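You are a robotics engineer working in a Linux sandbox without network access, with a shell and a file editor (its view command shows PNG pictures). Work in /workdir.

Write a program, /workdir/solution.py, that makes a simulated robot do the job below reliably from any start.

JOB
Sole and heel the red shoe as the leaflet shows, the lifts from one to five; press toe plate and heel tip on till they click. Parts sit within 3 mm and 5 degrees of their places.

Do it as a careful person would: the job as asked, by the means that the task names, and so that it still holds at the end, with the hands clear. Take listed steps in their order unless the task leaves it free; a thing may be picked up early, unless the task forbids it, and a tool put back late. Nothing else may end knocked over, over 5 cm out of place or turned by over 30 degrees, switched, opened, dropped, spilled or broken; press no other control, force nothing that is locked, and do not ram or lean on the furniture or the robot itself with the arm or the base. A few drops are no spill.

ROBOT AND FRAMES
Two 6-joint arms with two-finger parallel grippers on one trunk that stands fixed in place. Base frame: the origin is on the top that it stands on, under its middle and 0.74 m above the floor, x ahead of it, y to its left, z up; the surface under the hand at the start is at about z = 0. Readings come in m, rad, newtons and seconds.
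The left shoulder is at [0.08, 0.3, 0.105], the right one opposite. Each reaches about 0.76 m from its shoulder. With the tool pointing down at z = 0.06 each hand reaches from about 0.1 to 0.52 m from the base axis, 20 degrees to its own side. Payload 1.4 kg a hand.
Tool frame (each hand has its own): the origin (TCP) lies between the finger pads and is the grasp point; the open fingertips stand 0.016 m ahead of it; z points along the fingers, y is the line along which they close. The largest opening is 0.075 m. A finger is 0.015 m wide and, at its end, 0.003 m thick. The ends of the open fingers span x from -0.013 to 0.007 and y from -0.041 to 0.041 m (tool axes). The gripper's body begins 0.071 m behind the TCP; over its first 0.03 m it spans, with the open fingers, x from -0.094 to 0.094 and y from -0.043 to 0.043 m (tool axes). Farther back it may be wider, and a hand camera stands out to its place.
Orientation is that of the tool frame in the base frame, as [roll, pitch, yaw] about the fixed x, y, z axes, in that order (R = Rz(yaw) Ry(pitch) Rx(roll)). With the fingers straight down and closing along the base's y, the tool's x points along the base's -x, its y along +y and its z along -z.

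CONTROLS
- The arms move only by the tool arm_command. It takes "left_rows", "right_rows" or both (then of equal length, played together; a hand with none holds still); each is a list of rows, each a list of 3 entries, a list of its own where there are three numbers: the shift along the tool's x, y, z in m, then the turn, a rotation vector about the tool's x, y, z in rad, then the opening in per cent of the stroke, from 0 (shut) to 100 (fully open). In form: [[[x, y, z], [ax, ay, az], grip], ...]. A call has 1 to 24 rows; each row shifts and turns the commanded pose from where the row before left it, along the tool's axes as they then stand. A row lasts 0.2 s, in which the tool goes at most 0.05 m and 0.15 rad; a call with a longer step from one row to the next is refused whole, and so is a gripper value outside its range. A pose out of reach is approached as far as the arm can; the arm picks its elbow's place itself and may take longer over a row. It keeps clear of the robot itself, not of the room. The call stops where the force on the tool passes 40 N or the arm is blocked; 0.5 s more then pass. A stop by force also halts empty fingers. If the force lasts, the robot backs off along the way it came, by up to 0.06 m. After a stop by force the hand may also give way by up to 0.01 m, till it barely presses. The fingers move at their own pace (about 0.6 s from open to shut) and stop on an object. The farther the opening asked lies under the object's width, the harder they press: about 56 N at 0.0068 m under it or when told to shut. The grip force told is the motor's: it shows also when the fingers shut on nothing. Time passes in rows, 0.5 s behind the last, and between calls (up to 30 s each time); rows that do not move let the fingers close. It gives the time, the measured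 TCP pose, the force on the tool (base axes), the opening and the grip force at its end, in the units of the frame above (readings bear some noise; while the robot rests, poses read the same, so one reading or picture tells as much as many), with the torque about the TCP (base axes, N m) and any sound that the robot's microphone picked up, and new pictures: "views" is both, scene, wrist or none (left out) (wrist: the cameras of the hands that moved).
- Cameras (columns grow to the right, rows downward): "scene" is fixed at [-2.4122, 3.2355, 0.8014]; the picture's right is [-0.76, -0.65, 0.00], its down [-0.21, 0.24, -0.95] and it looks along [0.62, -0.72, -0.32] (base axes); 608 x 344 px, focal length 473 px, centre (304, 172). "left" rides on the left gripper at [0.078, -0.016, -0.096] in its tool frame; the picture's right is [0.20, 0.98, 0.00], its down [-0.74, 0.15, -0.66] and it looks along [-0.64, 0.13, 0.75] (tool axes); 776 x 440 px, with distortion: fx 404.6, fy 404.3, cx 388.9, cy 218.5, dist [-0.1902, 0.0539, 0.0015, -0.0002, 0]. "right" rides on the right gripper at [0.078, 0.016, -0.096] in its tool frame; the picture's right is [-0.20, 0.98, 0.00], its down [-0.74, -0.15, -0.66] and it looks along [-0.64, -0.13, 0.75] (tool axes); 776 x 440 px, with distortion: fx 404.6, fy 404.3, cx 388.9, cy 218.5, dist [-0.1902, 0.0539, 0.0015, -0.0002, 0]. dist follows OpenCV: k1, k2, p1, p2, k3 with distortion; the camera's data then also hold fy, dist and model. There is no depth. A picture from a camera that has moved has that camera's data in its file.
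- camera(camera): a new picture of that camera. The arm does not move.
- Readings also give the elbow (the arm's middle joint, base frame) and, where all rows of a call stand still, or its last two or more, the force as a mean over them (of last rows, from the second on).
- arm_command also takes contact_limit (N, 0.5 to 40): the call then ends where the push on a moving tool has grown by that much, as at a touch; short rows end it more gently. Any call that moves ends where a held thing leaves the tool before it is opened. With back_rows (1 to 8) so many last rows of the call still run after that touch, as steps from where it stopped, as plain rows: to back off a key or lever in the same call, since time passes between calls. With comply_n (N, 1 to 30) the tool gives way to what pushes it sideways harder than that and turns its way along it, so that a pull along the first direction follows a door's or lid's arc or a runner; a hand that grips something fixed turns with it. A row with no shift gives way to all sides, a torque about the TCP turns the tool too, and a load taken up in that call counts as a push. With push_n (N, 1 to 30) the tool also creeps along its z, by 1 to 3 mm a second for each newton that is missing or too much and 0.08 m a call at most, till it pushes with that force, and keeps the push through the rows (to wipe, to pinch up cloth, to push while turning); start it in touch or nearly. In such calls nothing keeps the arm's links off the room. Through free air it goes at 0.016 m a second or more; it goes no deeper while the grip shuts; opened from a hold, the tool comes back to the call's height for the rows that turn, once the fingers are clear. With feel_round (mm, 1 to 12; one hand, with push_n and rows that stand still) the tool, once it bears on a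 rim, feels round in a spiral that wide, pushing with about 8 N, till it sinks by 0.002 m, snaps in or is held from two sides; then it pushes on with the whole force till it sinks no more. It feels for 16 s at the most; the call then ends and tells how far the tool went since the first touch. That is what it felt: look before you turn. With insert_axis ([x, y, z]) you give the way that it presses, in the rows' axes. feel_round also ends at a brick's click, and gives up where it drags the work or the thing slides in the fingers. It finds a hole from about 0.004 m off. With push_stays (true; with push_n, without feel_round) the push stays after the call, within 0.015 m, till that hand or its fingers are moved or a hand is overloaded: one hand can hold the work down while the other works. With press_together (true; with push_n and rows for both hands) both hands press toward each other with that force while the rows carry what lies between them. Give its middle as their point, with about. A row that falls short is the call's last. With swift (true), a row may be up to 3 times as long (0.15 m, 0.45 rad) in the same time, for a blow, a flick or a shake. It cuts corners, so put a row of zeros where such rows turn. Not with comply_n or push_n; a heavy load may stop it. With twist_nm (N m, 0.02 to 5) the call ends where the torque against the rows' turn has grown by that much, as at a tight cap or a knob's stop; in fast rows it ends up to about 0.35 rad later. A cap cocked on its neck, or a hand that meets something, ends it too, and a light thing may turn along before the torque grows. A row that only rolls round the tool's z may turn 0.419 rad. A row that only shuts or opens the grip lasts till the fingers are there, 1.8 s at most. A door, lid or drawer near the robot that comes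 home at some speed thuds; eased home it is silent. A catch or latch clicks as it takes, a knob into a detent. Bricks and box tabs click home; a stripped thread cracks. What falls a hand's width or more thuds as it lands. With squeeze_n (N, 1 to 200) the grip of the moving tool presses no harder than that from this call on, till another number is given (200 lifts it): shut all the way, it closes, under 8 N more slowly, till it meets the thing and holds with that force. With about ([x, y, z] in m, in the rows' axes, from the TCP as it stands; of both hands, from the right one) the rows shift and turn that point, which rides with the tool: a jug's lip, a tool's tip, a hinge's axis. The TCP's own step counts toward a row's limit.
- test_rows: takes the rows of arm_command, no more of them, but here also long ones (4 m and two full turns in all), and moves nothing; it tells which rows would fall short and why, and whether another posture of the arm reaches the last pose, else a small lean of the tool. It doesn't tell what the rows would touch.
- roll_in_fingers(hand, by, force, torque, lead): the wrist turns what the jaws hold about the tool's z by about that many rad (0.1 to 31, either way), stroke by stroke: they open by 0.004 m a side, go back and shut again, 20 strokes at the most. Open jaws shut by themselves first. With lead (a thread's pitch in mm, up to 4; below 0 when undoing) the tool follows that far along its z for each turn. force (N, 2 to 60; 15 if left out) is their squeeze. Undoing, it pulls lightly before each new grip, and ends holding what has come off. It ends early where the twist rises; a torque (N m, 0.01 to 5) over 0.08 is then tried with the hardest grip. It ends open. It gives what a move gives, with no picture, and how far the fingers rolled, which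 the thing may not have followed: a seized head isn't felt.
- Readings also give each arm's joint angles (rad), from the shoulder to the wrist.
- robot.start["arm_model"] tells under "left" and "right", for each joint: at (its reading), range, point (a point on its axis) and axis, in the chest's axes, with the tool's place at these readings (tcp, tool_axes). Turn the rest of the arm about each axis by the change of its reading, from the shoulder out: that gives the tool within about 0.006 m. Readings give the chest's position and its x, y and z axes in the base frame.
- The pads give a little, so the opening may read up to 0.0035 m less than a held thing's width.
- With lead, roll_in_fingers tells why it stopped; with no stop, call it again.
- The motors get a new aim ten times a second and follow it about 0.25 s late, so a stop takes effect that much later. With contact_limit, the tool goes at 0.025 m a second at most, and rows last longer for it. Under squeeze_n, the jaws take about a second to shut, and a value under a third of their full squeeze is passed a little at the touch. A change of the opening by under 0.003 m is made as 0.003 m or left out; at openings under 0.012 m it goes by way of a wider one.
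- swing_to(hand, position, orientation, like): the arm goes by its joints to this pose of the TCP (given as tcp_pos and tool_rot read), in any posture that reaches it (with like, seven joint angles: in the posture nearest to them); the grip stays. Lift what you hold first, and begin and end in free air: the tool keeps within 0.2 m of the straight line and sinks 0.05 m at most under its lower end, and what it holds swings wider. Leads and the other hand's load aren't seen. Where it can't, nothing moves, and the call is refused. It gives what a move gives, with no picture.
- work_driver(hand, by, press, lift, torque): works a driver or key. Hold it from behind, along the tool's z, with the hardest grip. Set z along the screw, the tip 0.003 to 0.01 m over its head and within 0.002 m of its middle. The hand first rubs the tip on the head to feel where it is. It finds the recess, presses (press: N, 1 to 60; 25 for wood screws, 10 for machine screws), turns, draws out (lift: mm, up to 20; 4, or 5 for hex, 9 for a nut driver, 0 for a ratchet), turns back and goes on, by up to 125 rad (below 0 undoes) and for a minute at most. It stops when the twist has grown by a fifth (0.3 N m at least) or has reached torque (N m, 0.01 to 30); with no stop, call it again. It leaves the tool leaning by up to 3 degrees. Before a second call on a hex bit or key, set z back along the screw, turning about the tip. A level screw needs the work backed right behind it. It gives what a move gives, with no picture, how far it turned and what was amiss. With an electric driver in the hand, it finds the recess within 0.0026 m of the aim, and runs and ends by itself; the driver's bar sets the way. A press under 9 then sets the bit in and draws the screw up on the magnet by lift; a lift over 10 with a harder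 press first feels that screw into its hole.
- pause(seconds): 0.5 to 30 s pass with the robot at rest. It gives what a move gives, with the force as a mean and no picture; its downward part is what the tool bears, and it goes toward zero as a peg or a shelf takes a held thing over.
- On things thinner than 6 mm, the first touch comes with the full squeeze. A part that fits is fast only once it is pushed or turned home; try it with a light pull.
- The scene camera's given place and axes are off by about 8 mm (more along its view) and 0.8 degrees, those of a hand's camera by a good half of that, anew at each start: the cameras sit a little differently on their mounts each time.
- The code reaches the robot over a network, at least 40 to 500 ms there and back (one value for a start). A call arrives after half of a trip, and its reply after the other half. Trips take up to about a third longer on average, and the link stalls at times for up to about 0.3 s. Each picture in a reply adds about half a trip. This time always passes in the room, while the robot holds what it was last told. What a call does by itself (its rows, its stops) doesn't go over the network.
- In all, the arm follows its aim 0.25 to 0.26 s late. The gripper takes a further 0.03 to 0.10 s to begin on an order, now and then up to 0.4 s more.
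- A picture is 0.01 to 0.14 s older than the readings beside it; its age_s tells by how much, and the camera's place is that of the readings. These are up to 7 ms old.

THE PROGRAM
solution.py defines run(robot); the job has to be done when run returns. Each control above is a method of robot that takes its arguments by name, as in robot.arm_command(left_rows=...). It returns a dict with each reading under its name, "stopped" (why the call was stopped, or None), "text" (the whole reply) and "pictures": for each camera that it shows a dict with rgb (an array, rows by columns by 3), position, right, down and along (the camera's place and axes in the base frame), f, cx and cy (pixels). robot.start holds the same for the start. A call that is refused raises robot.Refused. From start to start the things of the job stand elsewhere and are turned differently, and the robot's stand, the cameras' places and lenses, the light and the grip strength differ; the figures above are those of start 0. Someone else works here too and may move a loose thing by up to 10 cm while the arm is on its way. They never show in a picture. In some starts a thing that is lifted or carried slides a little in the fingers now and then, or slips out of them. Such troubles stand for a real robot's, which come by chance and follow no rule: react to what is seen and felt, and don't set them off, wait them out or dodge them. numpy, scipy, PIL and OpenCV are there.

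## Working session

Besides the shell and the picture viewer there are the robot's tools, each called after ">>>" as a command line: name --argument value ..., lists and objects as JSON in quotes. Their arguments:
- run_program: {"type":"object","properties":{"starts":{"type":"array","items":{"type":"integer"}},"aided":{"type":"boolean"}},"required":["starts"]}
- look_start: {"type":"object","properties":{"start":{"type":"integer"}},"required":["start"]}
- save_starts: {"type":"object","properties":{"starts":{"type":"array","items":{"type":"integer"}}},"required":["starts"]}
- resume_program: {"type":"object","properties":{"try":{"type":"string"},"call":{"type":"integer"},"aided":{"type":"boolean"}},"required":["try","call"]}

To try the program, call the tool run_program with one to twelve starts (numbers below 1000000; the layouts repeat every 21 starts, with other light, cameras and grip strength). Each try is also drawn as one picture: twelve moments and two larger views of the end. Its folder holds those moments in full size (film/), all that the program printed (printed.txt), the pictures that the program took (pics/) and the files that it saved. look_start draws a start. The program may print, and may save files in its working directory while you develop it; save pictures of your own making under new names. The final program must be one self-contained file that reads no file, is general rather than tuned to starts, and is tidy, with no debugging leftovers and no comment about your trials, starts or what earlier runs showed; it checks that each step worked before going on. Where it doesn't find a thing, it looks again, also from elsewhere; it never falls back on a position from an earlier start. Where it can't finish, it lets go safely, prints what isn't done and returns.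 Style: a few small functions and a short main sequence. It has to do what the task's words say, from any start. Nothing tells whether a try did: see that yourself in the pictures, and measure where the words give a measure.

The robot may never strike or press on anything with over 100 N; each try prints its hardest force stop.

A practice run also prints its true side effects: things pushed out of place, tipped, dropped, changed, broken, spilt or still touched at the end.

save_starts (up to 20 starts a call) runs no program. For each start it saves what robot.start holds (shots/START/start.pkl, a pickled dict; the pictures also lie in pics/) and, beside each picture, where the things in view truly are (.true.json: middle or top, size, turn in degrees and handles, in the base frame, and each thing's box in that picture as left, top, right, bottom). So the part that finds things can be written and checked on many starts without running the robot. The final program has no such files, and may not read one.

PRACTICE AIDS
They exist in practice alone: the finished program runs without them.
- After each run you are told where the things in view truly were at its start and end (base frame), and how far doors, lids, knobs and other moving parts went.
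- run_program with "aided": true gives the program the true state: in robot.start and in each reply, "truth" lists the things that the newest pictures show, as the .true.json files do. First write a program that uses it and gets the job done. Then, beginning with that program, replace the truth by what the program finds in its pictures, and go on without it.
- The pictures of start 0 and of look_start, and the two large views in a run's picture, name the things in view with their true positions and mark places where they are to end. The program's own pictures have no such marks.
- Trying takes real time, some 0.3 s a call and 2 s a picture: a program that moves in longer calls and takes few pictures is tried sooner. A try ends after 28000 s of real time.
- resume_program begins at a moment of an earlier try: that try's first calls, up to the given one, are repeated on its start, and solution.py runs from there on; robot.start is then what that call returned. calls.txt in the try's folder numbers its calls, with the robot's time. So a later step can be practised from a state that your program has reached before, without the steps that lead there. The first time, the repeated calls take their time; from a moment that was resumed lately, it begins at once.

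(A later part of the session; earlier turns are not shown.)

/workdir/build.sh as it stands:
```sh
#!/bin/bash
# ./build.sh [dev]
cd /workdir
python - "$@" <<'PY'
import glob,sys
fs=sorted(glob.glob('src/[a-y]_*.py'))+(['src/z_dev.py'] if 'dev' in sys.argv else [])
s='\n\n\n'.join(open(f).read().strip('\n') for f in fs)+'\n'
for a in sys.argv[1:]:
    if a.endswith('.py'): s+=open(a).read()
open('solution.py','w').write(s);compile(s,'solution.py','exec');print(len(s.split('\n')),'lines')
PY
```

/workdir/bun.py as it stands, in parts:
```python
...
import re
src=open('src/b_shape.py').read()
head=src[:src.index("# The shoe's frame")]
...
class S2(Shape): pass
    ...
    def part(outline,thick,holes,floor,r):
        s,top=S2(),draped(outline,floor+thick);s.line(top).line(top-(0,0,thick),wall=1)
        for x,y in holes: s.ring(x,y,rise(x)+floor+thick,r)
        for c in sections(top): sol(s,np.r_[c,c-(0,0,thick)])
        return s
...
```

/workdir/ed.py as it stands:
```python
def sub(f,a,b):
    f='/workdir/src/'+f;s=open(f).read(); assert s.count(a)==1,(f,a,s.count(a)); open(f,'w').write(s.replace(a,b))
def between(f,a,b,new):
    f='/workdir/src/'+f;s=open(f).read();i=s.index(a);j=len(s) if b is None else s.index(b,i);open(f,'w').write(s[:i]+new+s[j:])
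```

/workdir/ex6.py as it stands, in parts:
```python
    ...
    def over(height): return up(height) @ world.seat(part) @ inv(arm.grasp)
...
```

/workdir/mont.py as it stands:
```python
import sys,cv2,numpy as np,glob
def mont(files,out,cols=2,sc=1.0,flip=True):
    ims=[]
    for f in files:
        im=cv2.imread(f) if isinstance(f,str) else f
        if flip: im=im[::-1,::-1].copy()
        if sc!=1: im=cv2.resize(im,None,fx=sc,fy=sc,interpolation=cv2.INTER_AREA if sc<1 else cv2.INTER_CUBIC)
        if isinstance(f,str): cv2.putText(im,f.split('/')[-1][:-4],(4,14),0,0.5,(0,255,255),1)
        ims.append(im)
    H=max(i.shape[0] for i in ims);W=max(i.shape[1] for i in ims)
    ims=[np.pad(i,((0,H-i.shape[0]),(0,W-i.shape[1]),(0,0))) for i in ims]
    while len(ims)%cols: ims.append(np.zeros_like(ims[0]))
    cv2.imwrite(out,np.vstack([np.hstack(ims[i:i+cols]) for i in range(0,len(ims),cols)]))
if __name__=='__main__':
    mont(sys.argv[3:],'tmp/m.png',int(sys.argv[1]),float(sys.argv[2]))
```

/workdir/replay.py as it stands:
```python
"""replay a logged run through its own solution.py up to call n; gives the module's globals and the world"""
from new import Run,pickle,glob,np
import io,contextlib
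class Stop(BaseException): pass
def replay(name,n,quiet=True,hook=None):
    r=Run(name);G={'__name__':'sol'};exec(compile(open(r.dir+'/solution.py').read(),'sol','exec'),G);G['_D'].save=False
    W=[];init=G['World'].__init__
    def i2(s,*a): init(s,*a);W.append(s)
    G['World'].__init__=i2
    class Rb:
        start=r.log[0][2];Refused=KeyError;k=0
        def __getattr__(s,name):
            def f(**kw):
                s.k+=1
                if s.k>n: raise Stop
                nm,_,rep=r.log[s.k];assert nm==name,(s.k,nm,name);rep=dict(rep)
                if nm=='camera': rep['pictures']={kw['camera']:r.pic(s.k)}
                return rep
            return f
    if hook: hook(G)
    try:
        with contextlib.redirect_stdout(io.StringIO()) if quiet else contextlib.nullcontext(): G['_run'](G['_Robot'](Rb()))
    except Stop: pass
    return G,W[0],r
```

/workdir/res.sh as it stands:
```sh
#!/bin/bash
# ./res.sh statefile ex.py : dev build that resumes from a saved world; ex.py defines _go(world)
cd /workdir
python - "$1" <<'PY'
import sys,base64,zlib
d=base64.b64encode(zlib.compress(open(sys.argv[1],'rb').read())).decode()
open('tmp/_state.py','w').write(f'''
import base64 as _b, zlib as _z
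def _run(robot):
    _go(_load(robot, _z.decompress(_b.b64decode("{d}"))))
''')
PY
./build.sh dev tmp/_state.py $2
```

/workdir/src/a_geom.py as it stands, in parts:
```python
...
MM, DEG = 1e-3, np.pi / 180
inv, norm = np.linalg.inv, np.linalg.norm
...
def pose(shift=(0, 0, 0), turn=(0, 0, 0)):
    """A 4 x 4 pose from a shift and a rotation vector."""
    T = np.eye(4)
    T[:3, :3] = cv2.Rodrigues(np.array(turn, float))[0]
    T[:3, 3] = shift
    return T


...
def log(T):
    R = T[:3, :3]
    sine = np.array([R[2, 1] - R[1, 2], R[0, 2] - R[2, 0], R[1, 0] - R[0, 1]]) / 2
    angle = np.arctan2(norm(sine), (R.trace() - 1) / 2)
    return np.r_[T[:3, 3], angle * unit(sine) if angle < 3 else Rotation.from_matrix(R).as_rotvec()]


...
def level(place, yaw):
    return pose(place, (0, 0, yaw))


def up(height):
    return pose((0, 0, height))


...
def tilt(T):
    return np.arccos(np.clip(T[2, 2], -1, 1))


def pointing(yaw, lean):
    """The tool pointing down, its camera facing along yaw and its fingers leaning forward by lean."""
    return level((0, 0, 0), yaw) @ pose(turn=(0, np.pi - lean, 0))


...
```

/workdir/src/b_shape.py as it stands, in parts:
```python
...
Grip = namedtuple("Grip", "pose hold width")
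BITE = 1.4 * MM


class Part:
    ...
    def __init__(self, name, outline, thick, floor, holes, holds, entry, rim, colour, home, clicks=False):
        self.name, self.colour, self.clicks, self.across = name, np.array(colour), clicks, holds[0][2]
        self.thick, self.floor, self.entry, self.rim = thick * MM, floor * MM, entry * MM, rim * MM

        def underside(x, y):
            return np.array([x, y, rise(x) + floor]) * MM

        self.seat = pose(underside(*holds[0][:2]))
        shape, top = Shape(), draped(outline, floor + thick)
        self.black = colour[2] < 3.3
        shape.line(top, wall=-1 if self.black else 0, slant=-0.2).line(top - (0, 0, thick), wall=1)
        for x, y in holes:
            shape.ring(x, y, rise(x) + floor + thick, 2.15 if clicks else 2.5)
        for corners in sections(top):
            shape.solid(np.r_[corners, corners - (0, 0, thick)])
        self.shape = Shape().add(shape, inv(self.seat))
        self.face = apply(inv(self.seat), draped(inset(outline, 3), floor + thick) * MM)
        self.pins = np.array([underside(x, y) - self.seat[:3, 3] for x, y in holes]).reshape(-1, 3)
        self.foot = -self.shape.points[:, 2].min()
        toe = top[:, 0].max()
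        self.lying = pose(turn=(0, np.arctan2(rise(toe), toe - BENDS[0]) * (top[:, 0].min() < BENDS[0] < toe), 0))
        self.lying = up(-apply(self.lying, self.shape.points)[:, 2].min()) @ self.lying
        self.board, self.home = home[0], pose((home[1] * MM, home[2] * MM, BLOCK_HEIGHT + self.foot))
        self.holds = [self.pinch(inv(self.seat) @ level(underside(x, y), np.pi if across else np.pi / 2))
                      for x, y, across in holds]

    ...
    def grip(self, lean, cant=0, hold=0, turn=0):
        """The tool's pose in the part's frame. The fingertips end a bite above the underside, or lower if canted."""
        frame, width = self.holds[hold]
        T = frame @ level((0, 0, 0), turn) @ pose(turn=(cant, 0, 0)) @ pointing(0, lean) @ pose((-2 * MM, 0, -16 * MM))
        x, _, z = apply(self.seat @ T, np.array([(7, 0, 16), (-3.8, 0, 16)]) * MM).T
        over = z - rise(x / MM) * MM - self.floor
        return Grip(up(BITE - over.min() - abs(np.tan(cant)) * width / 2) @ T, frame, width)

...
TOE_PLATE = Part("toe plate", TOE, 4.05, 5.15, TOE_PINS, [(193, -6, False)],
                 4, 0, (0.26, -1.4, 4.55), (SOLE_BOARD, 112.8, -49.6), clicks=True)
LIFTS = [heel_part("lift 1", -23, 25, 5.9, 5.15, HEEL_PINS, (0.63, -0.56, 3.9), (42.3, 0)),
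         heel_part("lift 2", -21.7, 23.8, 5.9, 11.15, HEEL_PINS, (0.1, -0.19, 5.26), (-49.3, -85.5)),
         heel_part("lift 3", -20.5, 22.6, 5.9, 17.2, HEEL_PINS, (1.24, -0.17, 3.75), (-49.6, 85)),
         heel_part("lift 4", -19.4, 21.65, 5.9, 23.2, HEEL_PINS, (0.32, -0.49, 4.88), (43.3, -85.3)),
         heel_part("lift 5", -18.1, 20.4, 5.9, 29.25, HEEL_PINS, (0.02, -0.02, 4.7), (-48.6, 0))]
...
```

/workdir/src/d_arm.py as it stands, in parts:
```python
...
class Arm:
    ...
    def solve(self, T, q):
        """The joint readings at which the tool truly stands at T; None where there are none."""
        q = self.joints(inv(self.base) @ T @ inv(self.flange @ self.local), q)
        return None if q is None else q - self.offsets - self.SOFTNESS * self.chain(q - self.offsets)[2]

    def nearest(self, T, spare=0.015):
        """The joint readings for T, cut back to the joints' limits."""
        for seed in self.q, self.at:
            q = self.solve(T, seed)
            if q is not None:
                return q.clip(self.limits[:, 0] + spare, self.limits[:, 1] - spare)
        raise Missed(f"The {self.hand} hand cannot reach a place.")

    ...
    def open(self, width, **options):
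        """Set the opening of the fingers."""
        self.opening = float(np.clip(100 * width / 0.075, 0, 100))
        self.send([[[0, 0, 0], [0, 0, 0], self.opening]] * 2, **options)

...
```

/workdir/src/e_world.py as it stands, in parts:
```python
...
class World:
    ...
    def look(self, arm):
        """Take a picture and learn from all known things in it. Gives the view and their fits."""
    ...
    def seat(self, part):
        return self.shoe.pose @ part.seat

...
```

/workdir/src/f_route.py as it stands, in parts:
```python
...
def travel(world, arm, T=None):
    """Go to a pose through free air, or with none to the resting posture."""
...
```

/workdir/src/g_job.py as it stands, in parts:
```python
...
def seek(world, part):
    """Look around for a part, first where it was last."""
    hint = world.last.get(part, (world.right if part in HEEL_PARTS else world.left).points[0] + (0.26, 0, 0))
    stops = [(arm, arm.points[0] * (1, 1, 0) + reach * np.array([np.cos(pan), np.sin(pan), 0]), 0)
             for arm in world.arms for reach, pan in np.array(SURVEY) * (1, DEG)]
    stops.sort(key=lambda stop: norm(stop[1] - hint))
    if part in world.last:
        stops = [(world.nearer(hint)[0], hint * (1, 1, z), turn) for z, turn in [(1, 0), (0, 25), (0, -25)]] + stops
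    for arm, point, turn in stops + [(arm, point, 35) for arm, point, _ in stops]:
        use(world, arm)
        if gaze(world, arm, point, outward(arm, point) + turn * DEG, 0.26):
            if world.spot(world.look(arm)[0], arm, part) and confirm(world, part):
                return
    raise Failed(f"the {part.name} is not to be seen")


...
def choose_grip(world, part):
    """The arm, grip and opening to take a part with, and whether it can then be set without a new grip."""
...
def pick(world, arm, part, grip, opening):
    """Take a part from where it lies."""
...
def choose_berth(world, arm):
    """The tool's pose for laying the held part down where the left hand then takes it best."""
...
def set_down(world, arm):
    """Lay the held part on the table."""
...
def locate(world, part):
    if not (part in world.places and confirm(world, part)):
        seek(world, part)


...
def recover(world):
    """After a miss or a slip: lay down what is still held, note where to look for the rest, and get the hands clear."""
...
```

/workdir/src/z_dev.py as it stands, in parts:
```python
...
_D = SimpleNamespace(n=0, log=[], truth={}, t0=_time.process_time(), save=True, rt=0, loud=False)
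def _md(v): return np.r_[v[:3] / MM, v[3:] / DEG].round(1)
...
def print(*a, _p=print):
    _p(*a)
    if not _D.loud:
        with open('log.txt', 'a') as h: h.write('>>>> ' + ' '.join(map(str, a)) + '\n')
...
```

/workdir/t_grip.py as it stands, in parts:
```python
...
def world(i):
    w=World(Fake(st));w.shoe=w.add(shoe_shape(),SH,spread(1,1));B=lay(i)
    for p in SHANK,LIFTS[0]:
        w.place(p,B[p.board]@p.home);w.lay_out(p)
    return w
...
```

View /workdir/tmp/m.png

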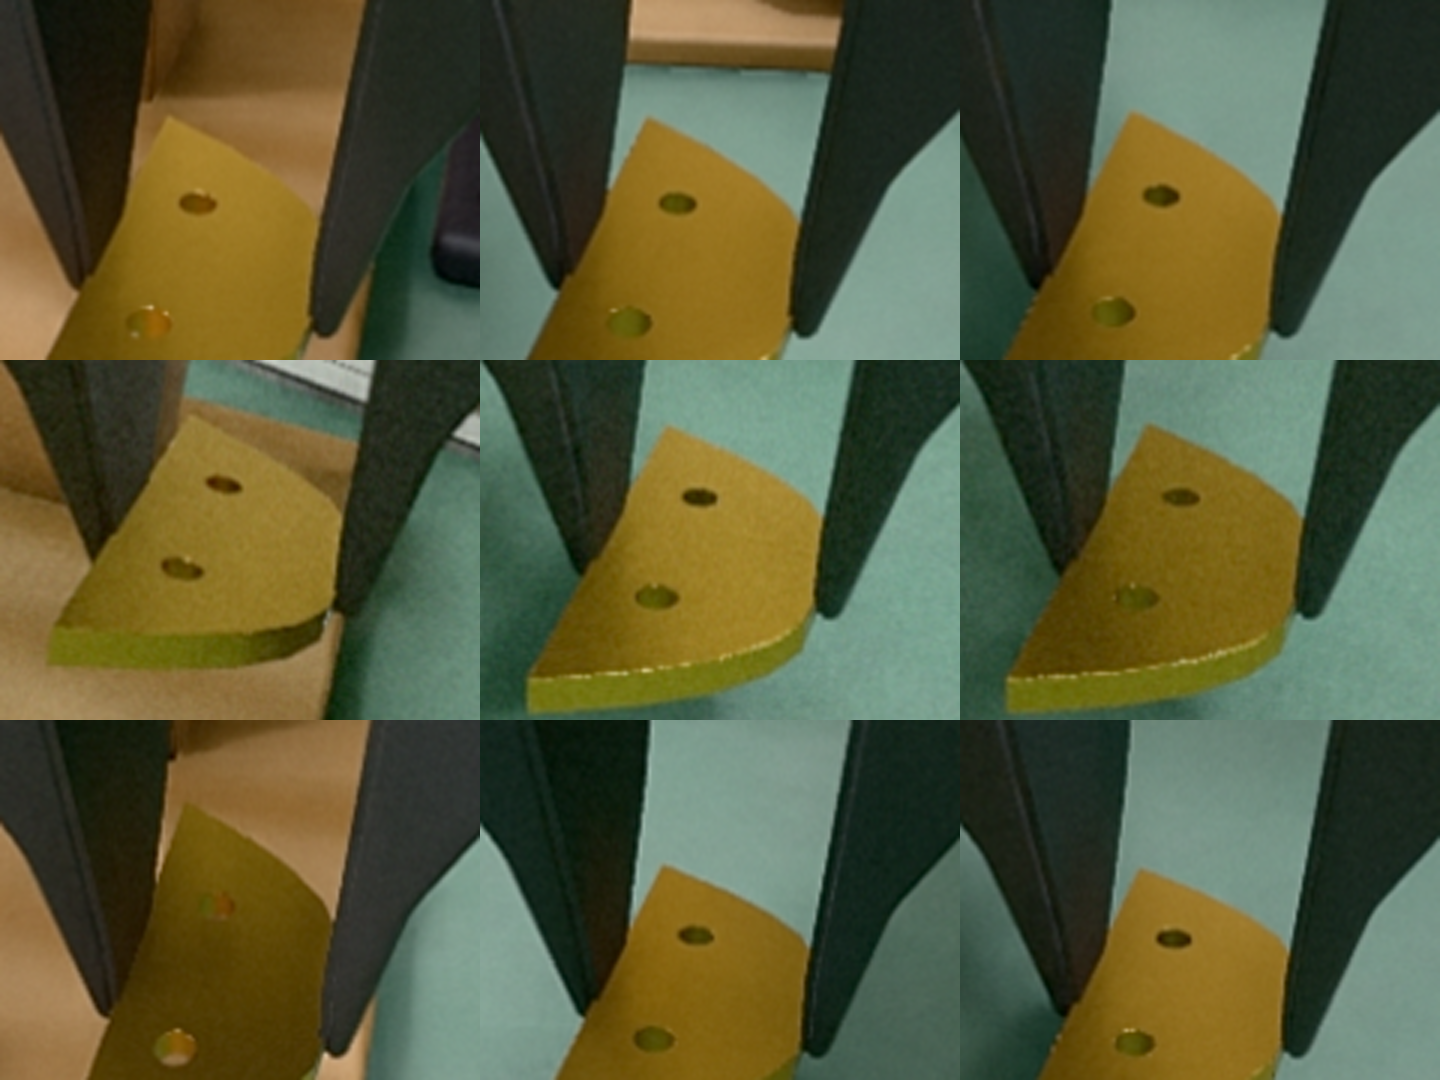

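```bash
cd /workdir; python - <<'E'
from ed import *
sub('b_shape.py','''        T = frame @ level((0, 0, 0), turn) @ pose(turn=(cant, 0, 0)) @ pointing(0, lean) @ pose((-2 * MM, 0, -16 * MM))
''','''        corner = np.array([np.interp(lean, (-0.25, 0.25), (-2, 5)), 0, 16]) * MM
        T = frame @ level((0, 0, 0), turn) @ pose(turn=(cant, 0, 0)) @ pointing(0, lean) @ pose(-corner)
''')
sub('b_shape.py',"return Grip(up(BITE - over.min()","return Grip(up(self.spare - over.min()")
sub('b_shape.py',"BITE = 1.4 * MM\n","")
sub('b_shape.py',"The fingertips end a bite above the underside, or lower if canted.","The fingers' lower corners end just above the underside.")
sub('b_shape.py',"        self.seat = pose(underside(*holds[0][:2]))\n","        self.seat, self.spare = pose(underside(*holds[0][:2])), (0.7 if clicks else 1.2) * MM\n")
sub('d_arm.py','''        for seed in self.q, self.at:
            q = self.solve(T, seed)''','''        for seed in self.at, self.q:
            q = self.solve(T, seed)''')
E
cat > ex1.py <<'E'

def _go(world):
    _D.loud=False
    arm=world.left;part=TOE_PLATE
    for rnd in range(11):
        try:
            a, grip, opening, direct = choose_grip(world, part)
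            pick(world, a, part, grip, opening)
            g0=a.grasp
            print('picked',a.hand,round(180 - tilt(grip.pose) / DEG),direct,_md(log(inv(grip.pose)@inv(g0))),a.width)
            if direct:
                travel(world, arm, up(part.entry + 0.03) @ world.seat(part) @ inv(arm.grasp))
                world.look(arm)
                print('   drift',_md(log(inv(g0)@arm.grasp)),arm.width)
            set_down(world,a)
        except Missed as e:
            print(e);recover(world)
        locate(world,part)
E
./res.sh runs/022_start26/state_216_pick.pkl ex1.py
```

```text
1578 lines
```

>>> resume_program --try "022_start26" --call 216 --aided true

```text
start 26: the program ran to its end; ended at 858 s after 341 calls; force stops 0; side effects: none; picture: runs/024_start26/film.png
truly, at the start (base frame, m): cork filler middle [0.235, 0.298, 0.022], turned -88.0 degrees; leather sole middle [0.341, 0.355, 0.04], turned -88.0 degrees; heel lift middle [0.23, -0.149, 0.023], turned -96.0 degrees; heel lift middle [0.156, -0.049, 0.023], turned -96.0 degrees; heel lift middle [0.324, -0.069, 0.023], turned -96.0 degrees; heel lift middle [0.145, -0.142, 0.023], turned -96.0 degrees; heel lift middle [0.24, -0.06, 0.023], turned -96.0 degrees; toe plate middle [0.237, 0.238, 0.022], turned -88.0 degrees; rubber heel tip middle [0.314, -0.162, 0.023], turned -96.0 degrees; leaflet middle [0.547, 0.242, 0.133], turned -89.0 degrees; parts board middle [0.283, 0.353, 0.027], turned -88.0 degrees; parts board middle [0.235, -0.108, 0.01], turned -96.0 degrees
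truly, at the end (base frame, m): leather sole middle [0.339, 0.115, 0.139], turned -90.0 degrees; heel lift middle [0.23, -0.149, 0.023], turned -96.0 degrees; heel lift middle [0.156, -0.049, 0.023], turned -96.0 degrees; heel lift middle [0.324, -0.069, 0.023], turned -96.0 degrees; heel lift middle [0.145, -0.142, 0.023], turned -96.0 degrees; heel lift middle [0.24, -0.06, 0.023], turned -96.0 degrees; toe plate middle [0.212, 0.099, 0.002], turned 159.0 degrees; rubber heel tip middle [0.314, -0.162, 0.023], turned -96.0 degrees; parts board middle [0.235, -0.108, 0.01], turned -96.0 degrees; parts board middle [0.283, 0.353, 0.027], turned -88.0 degrees; leaflet middle [0.547, 0.242, 0.133], turned -89.0 degrees
picked left 18 True [-0.9 -0.2  0.3 -0.2  0.1 -0.1] 0.0223
   drift [ 0.  -0.   0.  -0.  -0.1 -0. ] 0.0223
picked left 18 True [-0.2 -0.  -0.7 -0.  -0.1 -1. ] 0.0223
   drift [ 0.   0.   0.   0.  -0.   0.1] 0.0223
picked left 18 True [-0.5  0.1 -0.1  0.1 -0.5 -0.4] 0.0223
   drift [ 0.   0.1  0.1 -0.  -0.   0.2] 0.0223
picked left 18 True [-0.2  0.1 -0.3  0.2 -0.3 -0.7] 0.0223
   drift [ 0.   0.1  0.   0.  -0.1  0.2] 0.0223
picked left 18 True [ 0.  -0.  -0.3  0.1 -0.4 -0.7] 0.0223
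   drift [ 0.  0.  0.  0. -0.  0.] 0.0225
picked left 18 True [ 0.1  0.1 -0.2  0.3 -0.4  0.1] 0.0223
   drift [ 0.   0.   0.   0.  -0.1 -0.2] 0.0223
picked left 18 True [ 0.3  0.1 -0.5  0.3 -0.2 -0.2] 0.0223
   drift [0.  0.  0.  0.  0.  0.1] 0.0223
picked left 18 True [ 1.   0.1 -0.9  0.3  0.  -0.1] 0.0223
   drift [ 0.   0.   0.   0.  -0.   0.1] 0.0223
picked left 18 True [-0.   0.1 -0.2  0.4 -0.1 -0.1] 0.0223
   drift [ 0.  0.  0.  0. -0.  0.] 0.0223
picked left 18 True [ 0.1  0.1 -0.5  0.4 -0.1 -0.2] 0.0223
   drift [ 0.   0.1  0.   0.  -0.1  0. ] 0.0223
The toe plate slipped from the fingers.
picked left 18 True [-0.4 -0.1 -0.7  0.   0.2  0. ] 0.0223
The left arm did not get through.
cpu 37
```

```bash
cd /workdir; tail -75 runs/024_start26/log.txt | sed 's/lift[0-9]:[^ ]* //g' | cut -c1-220
```

```text
[245 714s]   look l shoe:0.81/0.2 toepl:0.74/1.3 loc [-0.1  0.8  0.3] F [0.1 1.2 1. ] 
[245 714s]    confirm -> True
[245 714s] choose_grip toe plate
[246 714s]   grip left tilt 18 [ 0. -0.  0.  0.  0. 90.] (np.float64(0.03577740740740741), True) at [200.5  97.3   1.   -0.1  -0.1 159.8]
[246 714s] pick left toe plate  
[249 721s]   look l toepl:0.88/1.2 loc [ 0. -0.  0.] F [-1.   2.3 -0.8] 
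[251 724s]   look l toepl:0.93/1.2 loc [ 0.1  0.5 -0.1] F [0.2 0.3 1.9] 
[254 727s]   look l toepl:0.91/1.2 loc [-0.2 -0.1 -0.1] F [ 1.1 -0.9  0.7] 
[256 729s]   look l toepl:0.92/1.2 loc [-0.3 -0.  -0.1] F [-1.3 -0.2  3.3] 
[258 731s]   look l toepl:0.91/1.2 loc [-0.4  0.2 -0.2] F [ 1.2 -0.8  9.8] 
[260 732s]   look l toepl:0.91/1.2 loc [-0.4  0.2 -0.2] F [-0.1  0.8 11.4] 
[262 734s]   look l toepl:0.92/1.2 loc [-0.3  0.3 -0.3] F [-1.7  3.2 11.7] 
[265 738s]   look l loc [ 0.  0. -0.] F [-1.1  1.5 -1.6] 
>>>> picked left 18 True [-0.   0.1 -0.2  0.4 -0.1 -0.1] 0.0223
[268 746s]   look l shoe:0.79/0.9 loc [-0.   0.1  0.1] F [-4.   3.8 -5.2]  seat [ 5.   4.2 35.9  0.7 -1.4 -0.2] T[ 4.2 29.6 36.2] yaw 0 tilt 2
>>>>    drift [ 0.  0.  0.  0. -0.  0.] 0.0223
[268 746s] set_down left
[268 746s] choose_berth left
[269 746s]   berth [200. 100.   0.   0.  -0. 160.]
[272 755s]   look l heelt:0.91/0.3 loc [-0.2 -0.3  0.1] F [-1.1 -1.   1.9] 
[274 759s]    !! stopped in row 5 (left hand): the force on the tool changed by as much as w []
[274 759s] let_go left
[278 764s]   look l toepl:0.92/1.2 loc [-0.1 -0.1 -0. ] F [ 1.3 -1.   1.3] 
[278 764s] confirm toe plate
[280 770s]   look l toepl:0.75/1.3 loc [ 0.1 -0.   0.2] F [0.  0.5 1.8] 
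[280 770s]    confirm -> True
[280 770s] choose_grip toe plate
[281 770s]   grip left tilt 18 [ 0. -0.  0.  0.  0. 90.] (np.float64(0.03577740740740741), True) at [201.   99.3   0.9  -0.1  -0.  160.1]
[281 770s] pick left toe plate  
[284 778s]   look l toepl:0.89/1.2 loc [ 0.3  0.3 -0.1] F [-0.6  2.8 -0.4] 
[286 781s]   look l toepl:0.91/1.2 loc [-0.2  0.1 -0.1] F [-0.5 -0.7  2.5] 
[289 784s]   look l toepl:0.90/1.2 loc [-0.2 -0.2 -0.1] F [ 0.  -0.3  1.8] 
[291 786s]   look l toepl:0.91/1.2 loc [-0.1 -0.1 -0. ] F [-0.5 -0.5  5.7] 
[293 787s]   look l toepl:0.91/1.2 loc [ 0.1  0.4 -0.1] F [-1.4  3.2  6.9] 
[296 791s]   look l loc [ 0.2  0.2 -0.1] F [ 0.5 -0.4 -2.3] 
>>>> picked left 18 True [ 0.1  0.1 -0.5  0.4 -0.1 -0.2] 0.0223
[299 800s]   look l shoe:0.78/0.9 loc [-0.1  0.1  0. ] F [-4.1  4.4 -4.3]  seat [ 3.4  5.7 35.4  0.6 -1.4 -0.5] T[ 3.2 30.6 35.2] yaw 0 tilt 2
>>>>    drift [ 0.   0.1  0.   0.  -0.1  0. ] 0.0223
[299 800s] set_down left
[299 800s] choose_berth left
[300 800s]   berth [200. 100.   0.   0.  -0. 160.]
[301 805s]    !! stopped in row 14 (left hand): the held thing left the tool; the commanded  ['heard: thud']
>>>> The toe plate slipped from the fingers.
[301 805s] recover
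[303 808s] seek toe plate
[305 809s]   look l loc [-0.   0.2  0.2] F [ 1.9 -1.6  1.8] 
[305 809s] confirm toe plate
[307 812s]   look l toepl:0.83/1.3 loc [-0.1  0.1  0.2] F [-0.9  0.9  2. ] 
[307 812s]    confirm -> True
[307 812s] choose_grip toe plate
[308 812s]   grip left tilt 18 [ 0. -0.  0.  0.  0. 90.] (np.float64(0.03577740740740741), True) at [ 197.6  161.9    0.     0.1    0.  -141.2]
[308 812s] pick left toe plate  
[311 816s]   look l toepl:0.87/1.2 loc [-0.  -0.2  0.1] F [ 1.5 -2.5  1.4] 
[313 819s]   look l toepl:0.89/1.2 loc [ 0. -0. -0.] F [-1.5  0.9  0.8] 
[316 822s]   look l toepl:0.90/1.2 loc [-0.1  0.3 -0.1] F [0.8 0.5 2.8] 
[318 824s]   look l toepl:0.89/1.2 loc [-0.2 -0.2  0.1] F [ 0.  -0.9  4.2] 
[320 826s]   look l toepl:0.89/1.2 loc [-0.2 -0.4 -0. ] F [-4.2 -0.6  4.5] 
[322 828s]   look l toepl:0.89/1.2 loc [-0.3 -0.3 -0.1] F [-3.9 -0.3 12. ] 
[324 829s]   look l toepl:0.89/1.2 loc [-0.4 -0.3 -0.1] F [-0.9  1.  12.2] 
[327 833s]   look l loc [ 0.  -0.1  0. ] F [ 0.3  0.1 -2.7] 
>>>> picked left 18 True [-0.4 -0.1 -0.7  0.   0.2  0. ] 0.0223
[328 835s]    !! None ["left hand out of reach, approached as far as the arm can: row 1 (row 1: the arm would meet the robot's body; short by 0.008 m and 0.0 rad)"]
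>>>> The left arm did not get through.
[328 835s] recover
[328 835s] set_down left
[328 835s] choose_berth left
[329 835s]   berth [200. 100.   0.   0.   0. 160.]
[331 840s]   look l loc [ 0.1  0.2 -0.1] F [0.8 0.  1.5] 
[333 845s]    !! stopped in row 6 (left hand): the force on the tool changed by as much as w []
[333 845s] let_go left
[337 849s]   look l toepl:0.91/1.2 loc [0.1 0.  0.1] F [ 0.2  0.3 -1.6] 
[339 852s] confirm toe plate
[341 858s]   look l toepl:0.75/1.3 loc [0.  0.2 0.3] F [-0.8  0.5  1.9] 
[341 858s]    confirm -> True
>>>> cpu 37
```

```bash
cd /workdir; cat > ex1.py <<'E'

def _go(world):
    _D.loud=False;_D.save=False
    arm=world.left;part=TOE_PLATE
    for rnd in range(8):
        sq=(200,18)[rnd%2];n=0
        try:
            while True:
                a, grip, opening, direct = choose_grip(world, part)
                pick(world, a, part, grip, opening)
                if direct: break
                set_down(world,a);locate(world,part)
            a.open(0,squeeze_n=sq)
            g0=a.grasp
            print('picked',sq,round(180 - tilt(grip.pose) / DEG),_md(log(inv(grip.pose)@inv(g0))),a.width)
            B=up(0.04)@choose_berth(world,arm)
            for k in range(24):
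                travel(world, arm, B if k%2 else up(part.entry + 0.03) @ world.seat(part) @ inv(arm.grasp));n+=1
            world.look(arm)
            print('   kept',n,'drift',_md(log(inv(g0)@arm.grasp)),arm.width)
            set_down(world,a)
        except Missed as e:
            print(e,'after',n);recover(world)
        locate(world,part)
E
./res.sh runs/022_start26/state_216_pick.pkl ex1.py
```

```text
1584 lines
```

>>> resume_program --try "022_start26" --call 216 --aided true

```text
start 26: the program ran to its end; ended at 1088 s after 346 calls; force stops 0; side effects: none; picture: runs/025_start26/film.png
truly, at the start (base frame, m): cork filler middle [0.235, 0.298, 0.022], turned -88.0 degrees; leather sole middle [0.341, 0.355, 0.04], turned -88.0 degrees; heel lift middle [0.23, -0.149, 0.023], turned -96.0 degrees; heel lift middle [0.156, -0.049, 0.023], turned -96.0 degrees; heel lift middle [0.324, -0.069, 0.023], turned -96.0 degrees; heel lift middle [0.145, -0.142, 0.023], turned -96.0 degrees; heel lift middle [0.24, -0.06, 0.023], turned -96.0 degrees; toe plate middle [0.237, 0.238, 0.022], turned -88.0 degrees; rubber heel tip middle [0.314, -0.162, 0.023], turned -96.0 degrees; leaflet middle [0.547, 0.242, 0.133], turned -89.0 degrees; parts board middle [0.283, 0.353, 0.027], turned -88.0 degrees; parts board middle [0.235, -0.108, 0.01], turned -96.0 degrees
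truly, at the end (base frame, m): leather sole middle [0.339, 0.115, 0.139], turned -90.0 degrees; heel lift middle [0.23, -0.149, 0.023], turned -96.0 degrees; heel lift middle [0.156, -0.049, 0.023], turned -96.0 degrees; heel lift middle [0.324, -0.069, 0.023], turned -96.0 degrees; heel lift middle [0.145, -0.142, 0.023], turned -96.0 degrees; heel lift middle [0.24, -0.06, 0.023], turned -96.0 degrees; toe plate middle [0.268, 0.103, 0.002], turned 103.0 degrees; rubber heel tip middle [0.314, -0.162, 0.023], turned -96.0 degrees; parts board middle [0.283, 0.353, 0.027], turned -88.0 degrees; parts board middle [0.235, -0.108, 0.01], turned -96.0 degrees; leaflet middle [0.547, 0.242, 0.133], turned -89.0 degrees
picked 200 18 [-0.5 -0.2  0.3 -0.1 -0.1  0.2] 0.0223
The toe plate slipped from the fingers. after 13
picked 18 18 [ 0.   0.  -0.4 -0.  -0.1  0.2] 0.0226
The toe plate slipped from the fingers. after 0
picked 200 18 [-0.1 -0.  -0.3  0.  -0.3 -0.4] 0.0223
The toe plate slipped from the fingers. after 3
The toe plate slipped from the fingers. after 0
picked 200 18 [-0.  -0.  -0.7  0.2 -0.3 -0.2] 0.0223
The toe plate slipped from the fingers. after 4
Something is in the hand's way at the toe plate. after 0
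picked 200 18 [-0.1  0.1 -0.3  0.2 -0.3  0. ] 0.0223
   kept 24 drift [-0.   0.   0.  -0.   0.  -0.3] 0.0223
picked 18 18 [-0.1  0.1 -0.3  0.3 -0.1  0. ] 0.0226
The toe plate slipped from the fingers. after 17
cpu 32
```

```bash
cd /workdir; grep -E "!!|>>>>|grip " runs/025_start26/log.txt | cut -c1-190; cat > ex1.py <<'E'

def _go(world):
    _D.loud=False;_D.save=False
    arm=world.left;part=LIFTS[0]
    locate(world,part)
    for rnd in range(3):
        sq=200;n=0
        try:
            while True:
                a, grip, opening, direct = choose_grip(world, part)
                pick(world, a, part, grip, opening)
                if direct: break
                set_down(world,a);locate(world,part)
            g0=a.grasp
            print('picked',sq,round(180 - tilt(grip.pose) / DEG),_md(log(inv(grip.pose)@inv(g0))),a.width)
            B=up(0.04)@choose_berth(world,arm)
            for k in range(24):
                travel(world, arm, B if k%2 else up(part.entry + 0.03) @ world.seat(part) @ inv(arm.grasp));n+=1
                if k%4==3:
                    world.look(arm)
                    print('   kept',n,'drift',_md(log(inv(g0)@arm.grasp)),arm.width)
            set_down(world,a)
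        except Missed as e:
            print(e,'after',n);recover(world)
        locate(world,part)
E
./res.sh runs/022_start26/state_216_pick.pkl ex1.py
```

```text
[0 0s] choose_grip toe plate
[1 0s]   grip left tilt 18 [ 0. -0.  0.  0.  0. 90.] (np.float64(0.03577740740740741), True) at [222.5 239.   20.4  -0.    0.2 -87.8]
>>>> picked 200 18 [-0.5 -0.2  0.3 -0.1 -0.1  0.2] 0.0223
[42 414s]    !! stopped in row 13 (left hand): the held thing left the tool; the commanded  ['heard: thud']
>>>> The toe plate slipped from the fingers. after 13
[48 421s] choose_grip toe plate
[49 421s]   grip left tilt 18 [ 0. -0.  0.  0.  0. 90.] (np.float64(0.03577740740740741), True) at [156.7 149.5   2.5  -0.1  -0.  -89.1]
>>>> picked 18 18 [ 0.   0.  -0.4 -0.  -0.1  0.2] 0.0226
[71 448s]    !! stopped in row 8 (left hand): the held thing left the tool; the commanded p ['heard: thud']
>>>> The toe plate slipped from the fingers. after 0
[77 456s] choose_grip toe plate
[78 456s]   grip left tilt 18 [ 0. -0.  0.  0.  0. 90.] (np.float64(0.03577740740740741), True) at [136.5 104.2   1.7   0.1  -0.1 -88.1]
>>>> picked 200 18 [-0.1 -0.  -0.3  0.  -0.3 -0.4] 0.0223
[102 508s]    !! stopped in row 5 (left hand): the held thing left the tool; the commanded p ['heard: thud']
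>>>> The toe plate slipped from the fingers. after 3
[108 518s] choose_grip toe plate
[109 518s]   grip left tilt 15 [ 0. -0.  0.  0.  0. 90.] (np.float64(0.03577740740740741), False) at [192.7 111.5   0.4  -0.1  -0.1  51.6]
[128 547s]    !! stopped in row 4 (left hand): the held thing left the tool; the commanded p []
>>>> The toe plate slipped from the fingers. after 0
[134 558s] choose_grip toe plate
[135 558s]   grip left tilt 18 [ 0. -0.  0.  0.  0. 90.] (np.float64(0.03577740740740741), True) at [148.  111.8   0.3  -0.1  -0.  150.6]
>>>> picked 200 18 [-0.  -0.  -0.7  0.2 -0.3 -0.2] 0.0223
[159 615s]    !! stopped in row 23 (left hand): the held thing left the tool; the commanded  ['heard: thud']
>>>> The toe plate slipped from the fingers. after 4
[165 623s] choose_grip toe plate
[166 623s]   grip left tilt 5 [ 0. -0.  0.  0.  0. 90.] (np.float64(0.03577740740740741), False) at [162.2 116.8  -1.    0.   -0.1 -66.8]
[173 637s]    !! stopped in row 1 (left hand): the arm was blocked (forearm on something out ['the left forearm leant on something, up to 16 N']
>>>> Something is in the hand's way at the toe plate. after 0
[178 647s] choose_grip toe plate
[179 647s]   grip left tilt 5 [ 0. -0.  0.  0.  0. 90.] (np.float64(0.03577740740740741), False) at [161.3 117.2   0.3  -0.1   0.  -67. ]
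[204 684s]    !! stopped in row 5 (left hand): the force on the tool changed by as much as w []
[210 695s] choose_grip toe plate
[211 695s]   grip left tilt 18 [ 0. -0.  0.  0.  0. 90.] (np.float64(0.03577740740740741), True) at [200.7  97.9   0.7   0.   -0.3 159.8]
>>>> picked 200 18 [-0.1  0.1 -0.3  0.2 -0.3  0. ] 0.0223
>>>>    kept 24 drift [-0.   0.   0.  -0.   0.  -0.3] 0.0223
[280 905s]    !! stopped in row 7 (left hand): the force on the tool changed by as much as w []
[286 916s] choose_grip toe plate
[287 916s]   grip left tilt 18 [ 0. -0.  0.  0.  0. 90.] (np.float64(0.03577740740740741), True) at [201.5  97.    0.9  -0.1  -0.1 159.6]
>>>> picked 18 18 [-0.1  0.1 -0.3  0.3 -0.1  0. ] 0.0226
[340 1076s]    !! stopped in row 5 (left hand): the held thing left the tool; the commanded p []
>>>> The toe plate slipped from the fingers. after 17
>>>> cpu 32
1585 lines
```

>>> resume_program --try "022_start26" --call 216 --aided true

```text
start 26: the program ran to its end; ended at 786 s after 206 calls; force stops 0; side effects: none; picture: runs/026_start26/film.png
truly, at the start (base frame, m): cork filler middle [0.235, 0.298, 0.022], turned -88.0 degrees; leather sole middle [0.341, 0.355, 0.04], turned -88.0 degrees; heel lift middle [0.23, -0.149, 0.023], turned -96.0 degrees; heel lift middle [0.156, -0.049, 0.023], turned -96.0 degrees; heel lift middle [0.324, -0.069, 0.023], turned -96.0 degrees; heel lift middle [0.145, -0.142, 0.023], turned -96.0 degrees; heel lift middle [0.24, -0.06, 0.023], turned -96.0 degrees; toe plate middle [0.237, 0.238, 0.022], turned -88.0 degrees; rubber heel tip middle [0.314, -0.162, 0.023], turned -96.0 degrees; leaflet middle [0.547, 0.242, 0.133], turned -89.0 degrees; parts board middle [0.283, 0.353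, 0.027], turned -88.0 degrees; parts board middle [0.235, -0.108, 0.01], turned -96.0 degrees
truly, at the end (base frame, m): leather sole middle [0.339, 0.115, 0.139], turned -90.0 degrees; heel lift middle [0.22, 0.099, 0.003], turned 160.0 degrees; heel lift middle [0.156, -0.049, 0.023], turned -96.0 degrees; heel lift middle [0.324, -0.069, 0.023], turned -96.0 degrees; heel lift middle [0.145, -0.142, 0.023], turned -96.0 degrees; heel lift middle [0.24, -0.06, 0.023], turned -96.0 degrees; toe plate middle [0.237, 0.238, 0.022], turned -88.0 degrees; rubber heel tip middle [0.314, -0.162, 0.023], turned -96.0 degrees; parts board middle [0.235, -0.108, 0.01], turned -96.0 degrees; parts board middle [0.283, 0.353, 0.027], turned -88.0 degrees; leaflet middle [0.547, 0.242, 0.133], turned -89.0 degrees
picked 200 15 [-0.3 -0.2  0.2 -0.2 -0.2  0. ] 0.0594
   kept 4 drift [-0.   0.1 -0.  -0.1  0.   0. ] 0.0594
   kept 8 drift [-0.   0.1 -0.1 -0.2  0.   0.1] 0.0594
   kept 12 drift [-0.   0.  -0.1 -0.1  0.   0.1] 0.0594
The lift 1 slipped from the fingers. after 14
picked 200 12 [ 0.3 -0.2  0.4 -0.   0.2  0. ] 0.0595
   kept 4 drift [-0. -0.  0.  0.  0.  0.] 0.0595
   kept 8 drift [ 0. -0.  0.  0.  0.  0.] 0.0595
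   kept 12 drift [-0. -0.  0.  0.  0.  0.] 0.0595
   kept 16 drift [-0. -0.  0.  0.  0.  0.] 0.0595
   kept 20 drift [-0. -0.  0.  0.  0.  0.] 0.0595
   kept 24 drift [-0. -0.  0.  0.  0.  0.] 0.0595
picked 200 15 [-0.1 -0.3  0.4  0.  -0.2  0.2] 0.0594
   kept 4 drift [ 0.  0. -0. -0. -0.  0.] 0.0595
   kept 8 drift [ 0.1  0.  -0.  -0.  -0.  -0. ] 0.0595
The lift 1 slipped from the fingers. after 9
cpu 22
```

```bash
cd /workdir; cat > t_top.py <<'E'
from replay import *
import cv2,sys
from mont import mont
out=[]
def hook(G):
    W=G['World'];look=W.look
    def l2(w,arm):
        v,fits=look(w,arm)
        for p,m in w.places.items():
            if p in G['HEEL_PARTS'] and m in fits and fits[m].share>0.9 and arm.hand=='right':
                T=fits[m].pose@G['inv'](p.seat)
                xs,ys=np.meshgrid(np.arange(-26,42,.25),np.arange(-27,27,.25)[::-1])
                X=np.c_[xs.ravel(),ys.ravel(),np.full(xs.size,(p.floor+p.thick)*1e3)]*1e-3
                uv=G['project'](G['apply'](T,X)).reshape(*xs.shape,2).astype(np.float32)
                im=cv2.remap(v.rgb,uv,None,cv2.INTER_CUBIC).clip(0,255)
                out.append((p.name,np.linalg.norm(T[:3,3]),((im/255)**.6*255).astype(np.uint8)[:,:,::-1]))
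        return v,fits
    W.look=l2
G,W,r=replay(sys.argv[1],int(sys.argv[2]),hook=hook)
ims=[]
for n in sorted({o[0] for o in out}):
    L=sorted([o for o in out if o[0]==n],key=lambda o:o[1])
    for k in np.linspace(0,len(L)-1,5).astype(int):
        im=L[k][2].copy();cv2.putText(im,f'{L[k][1]:.2f}',(2,14),0,.5,(0,255,255),1);ims.append(im)
mont(ims,'tmp/m.png',5,1,False)
E
OMP_NUM_THREADS=1 python t_top.py 022_start26 615
```

```text
(no output)
```

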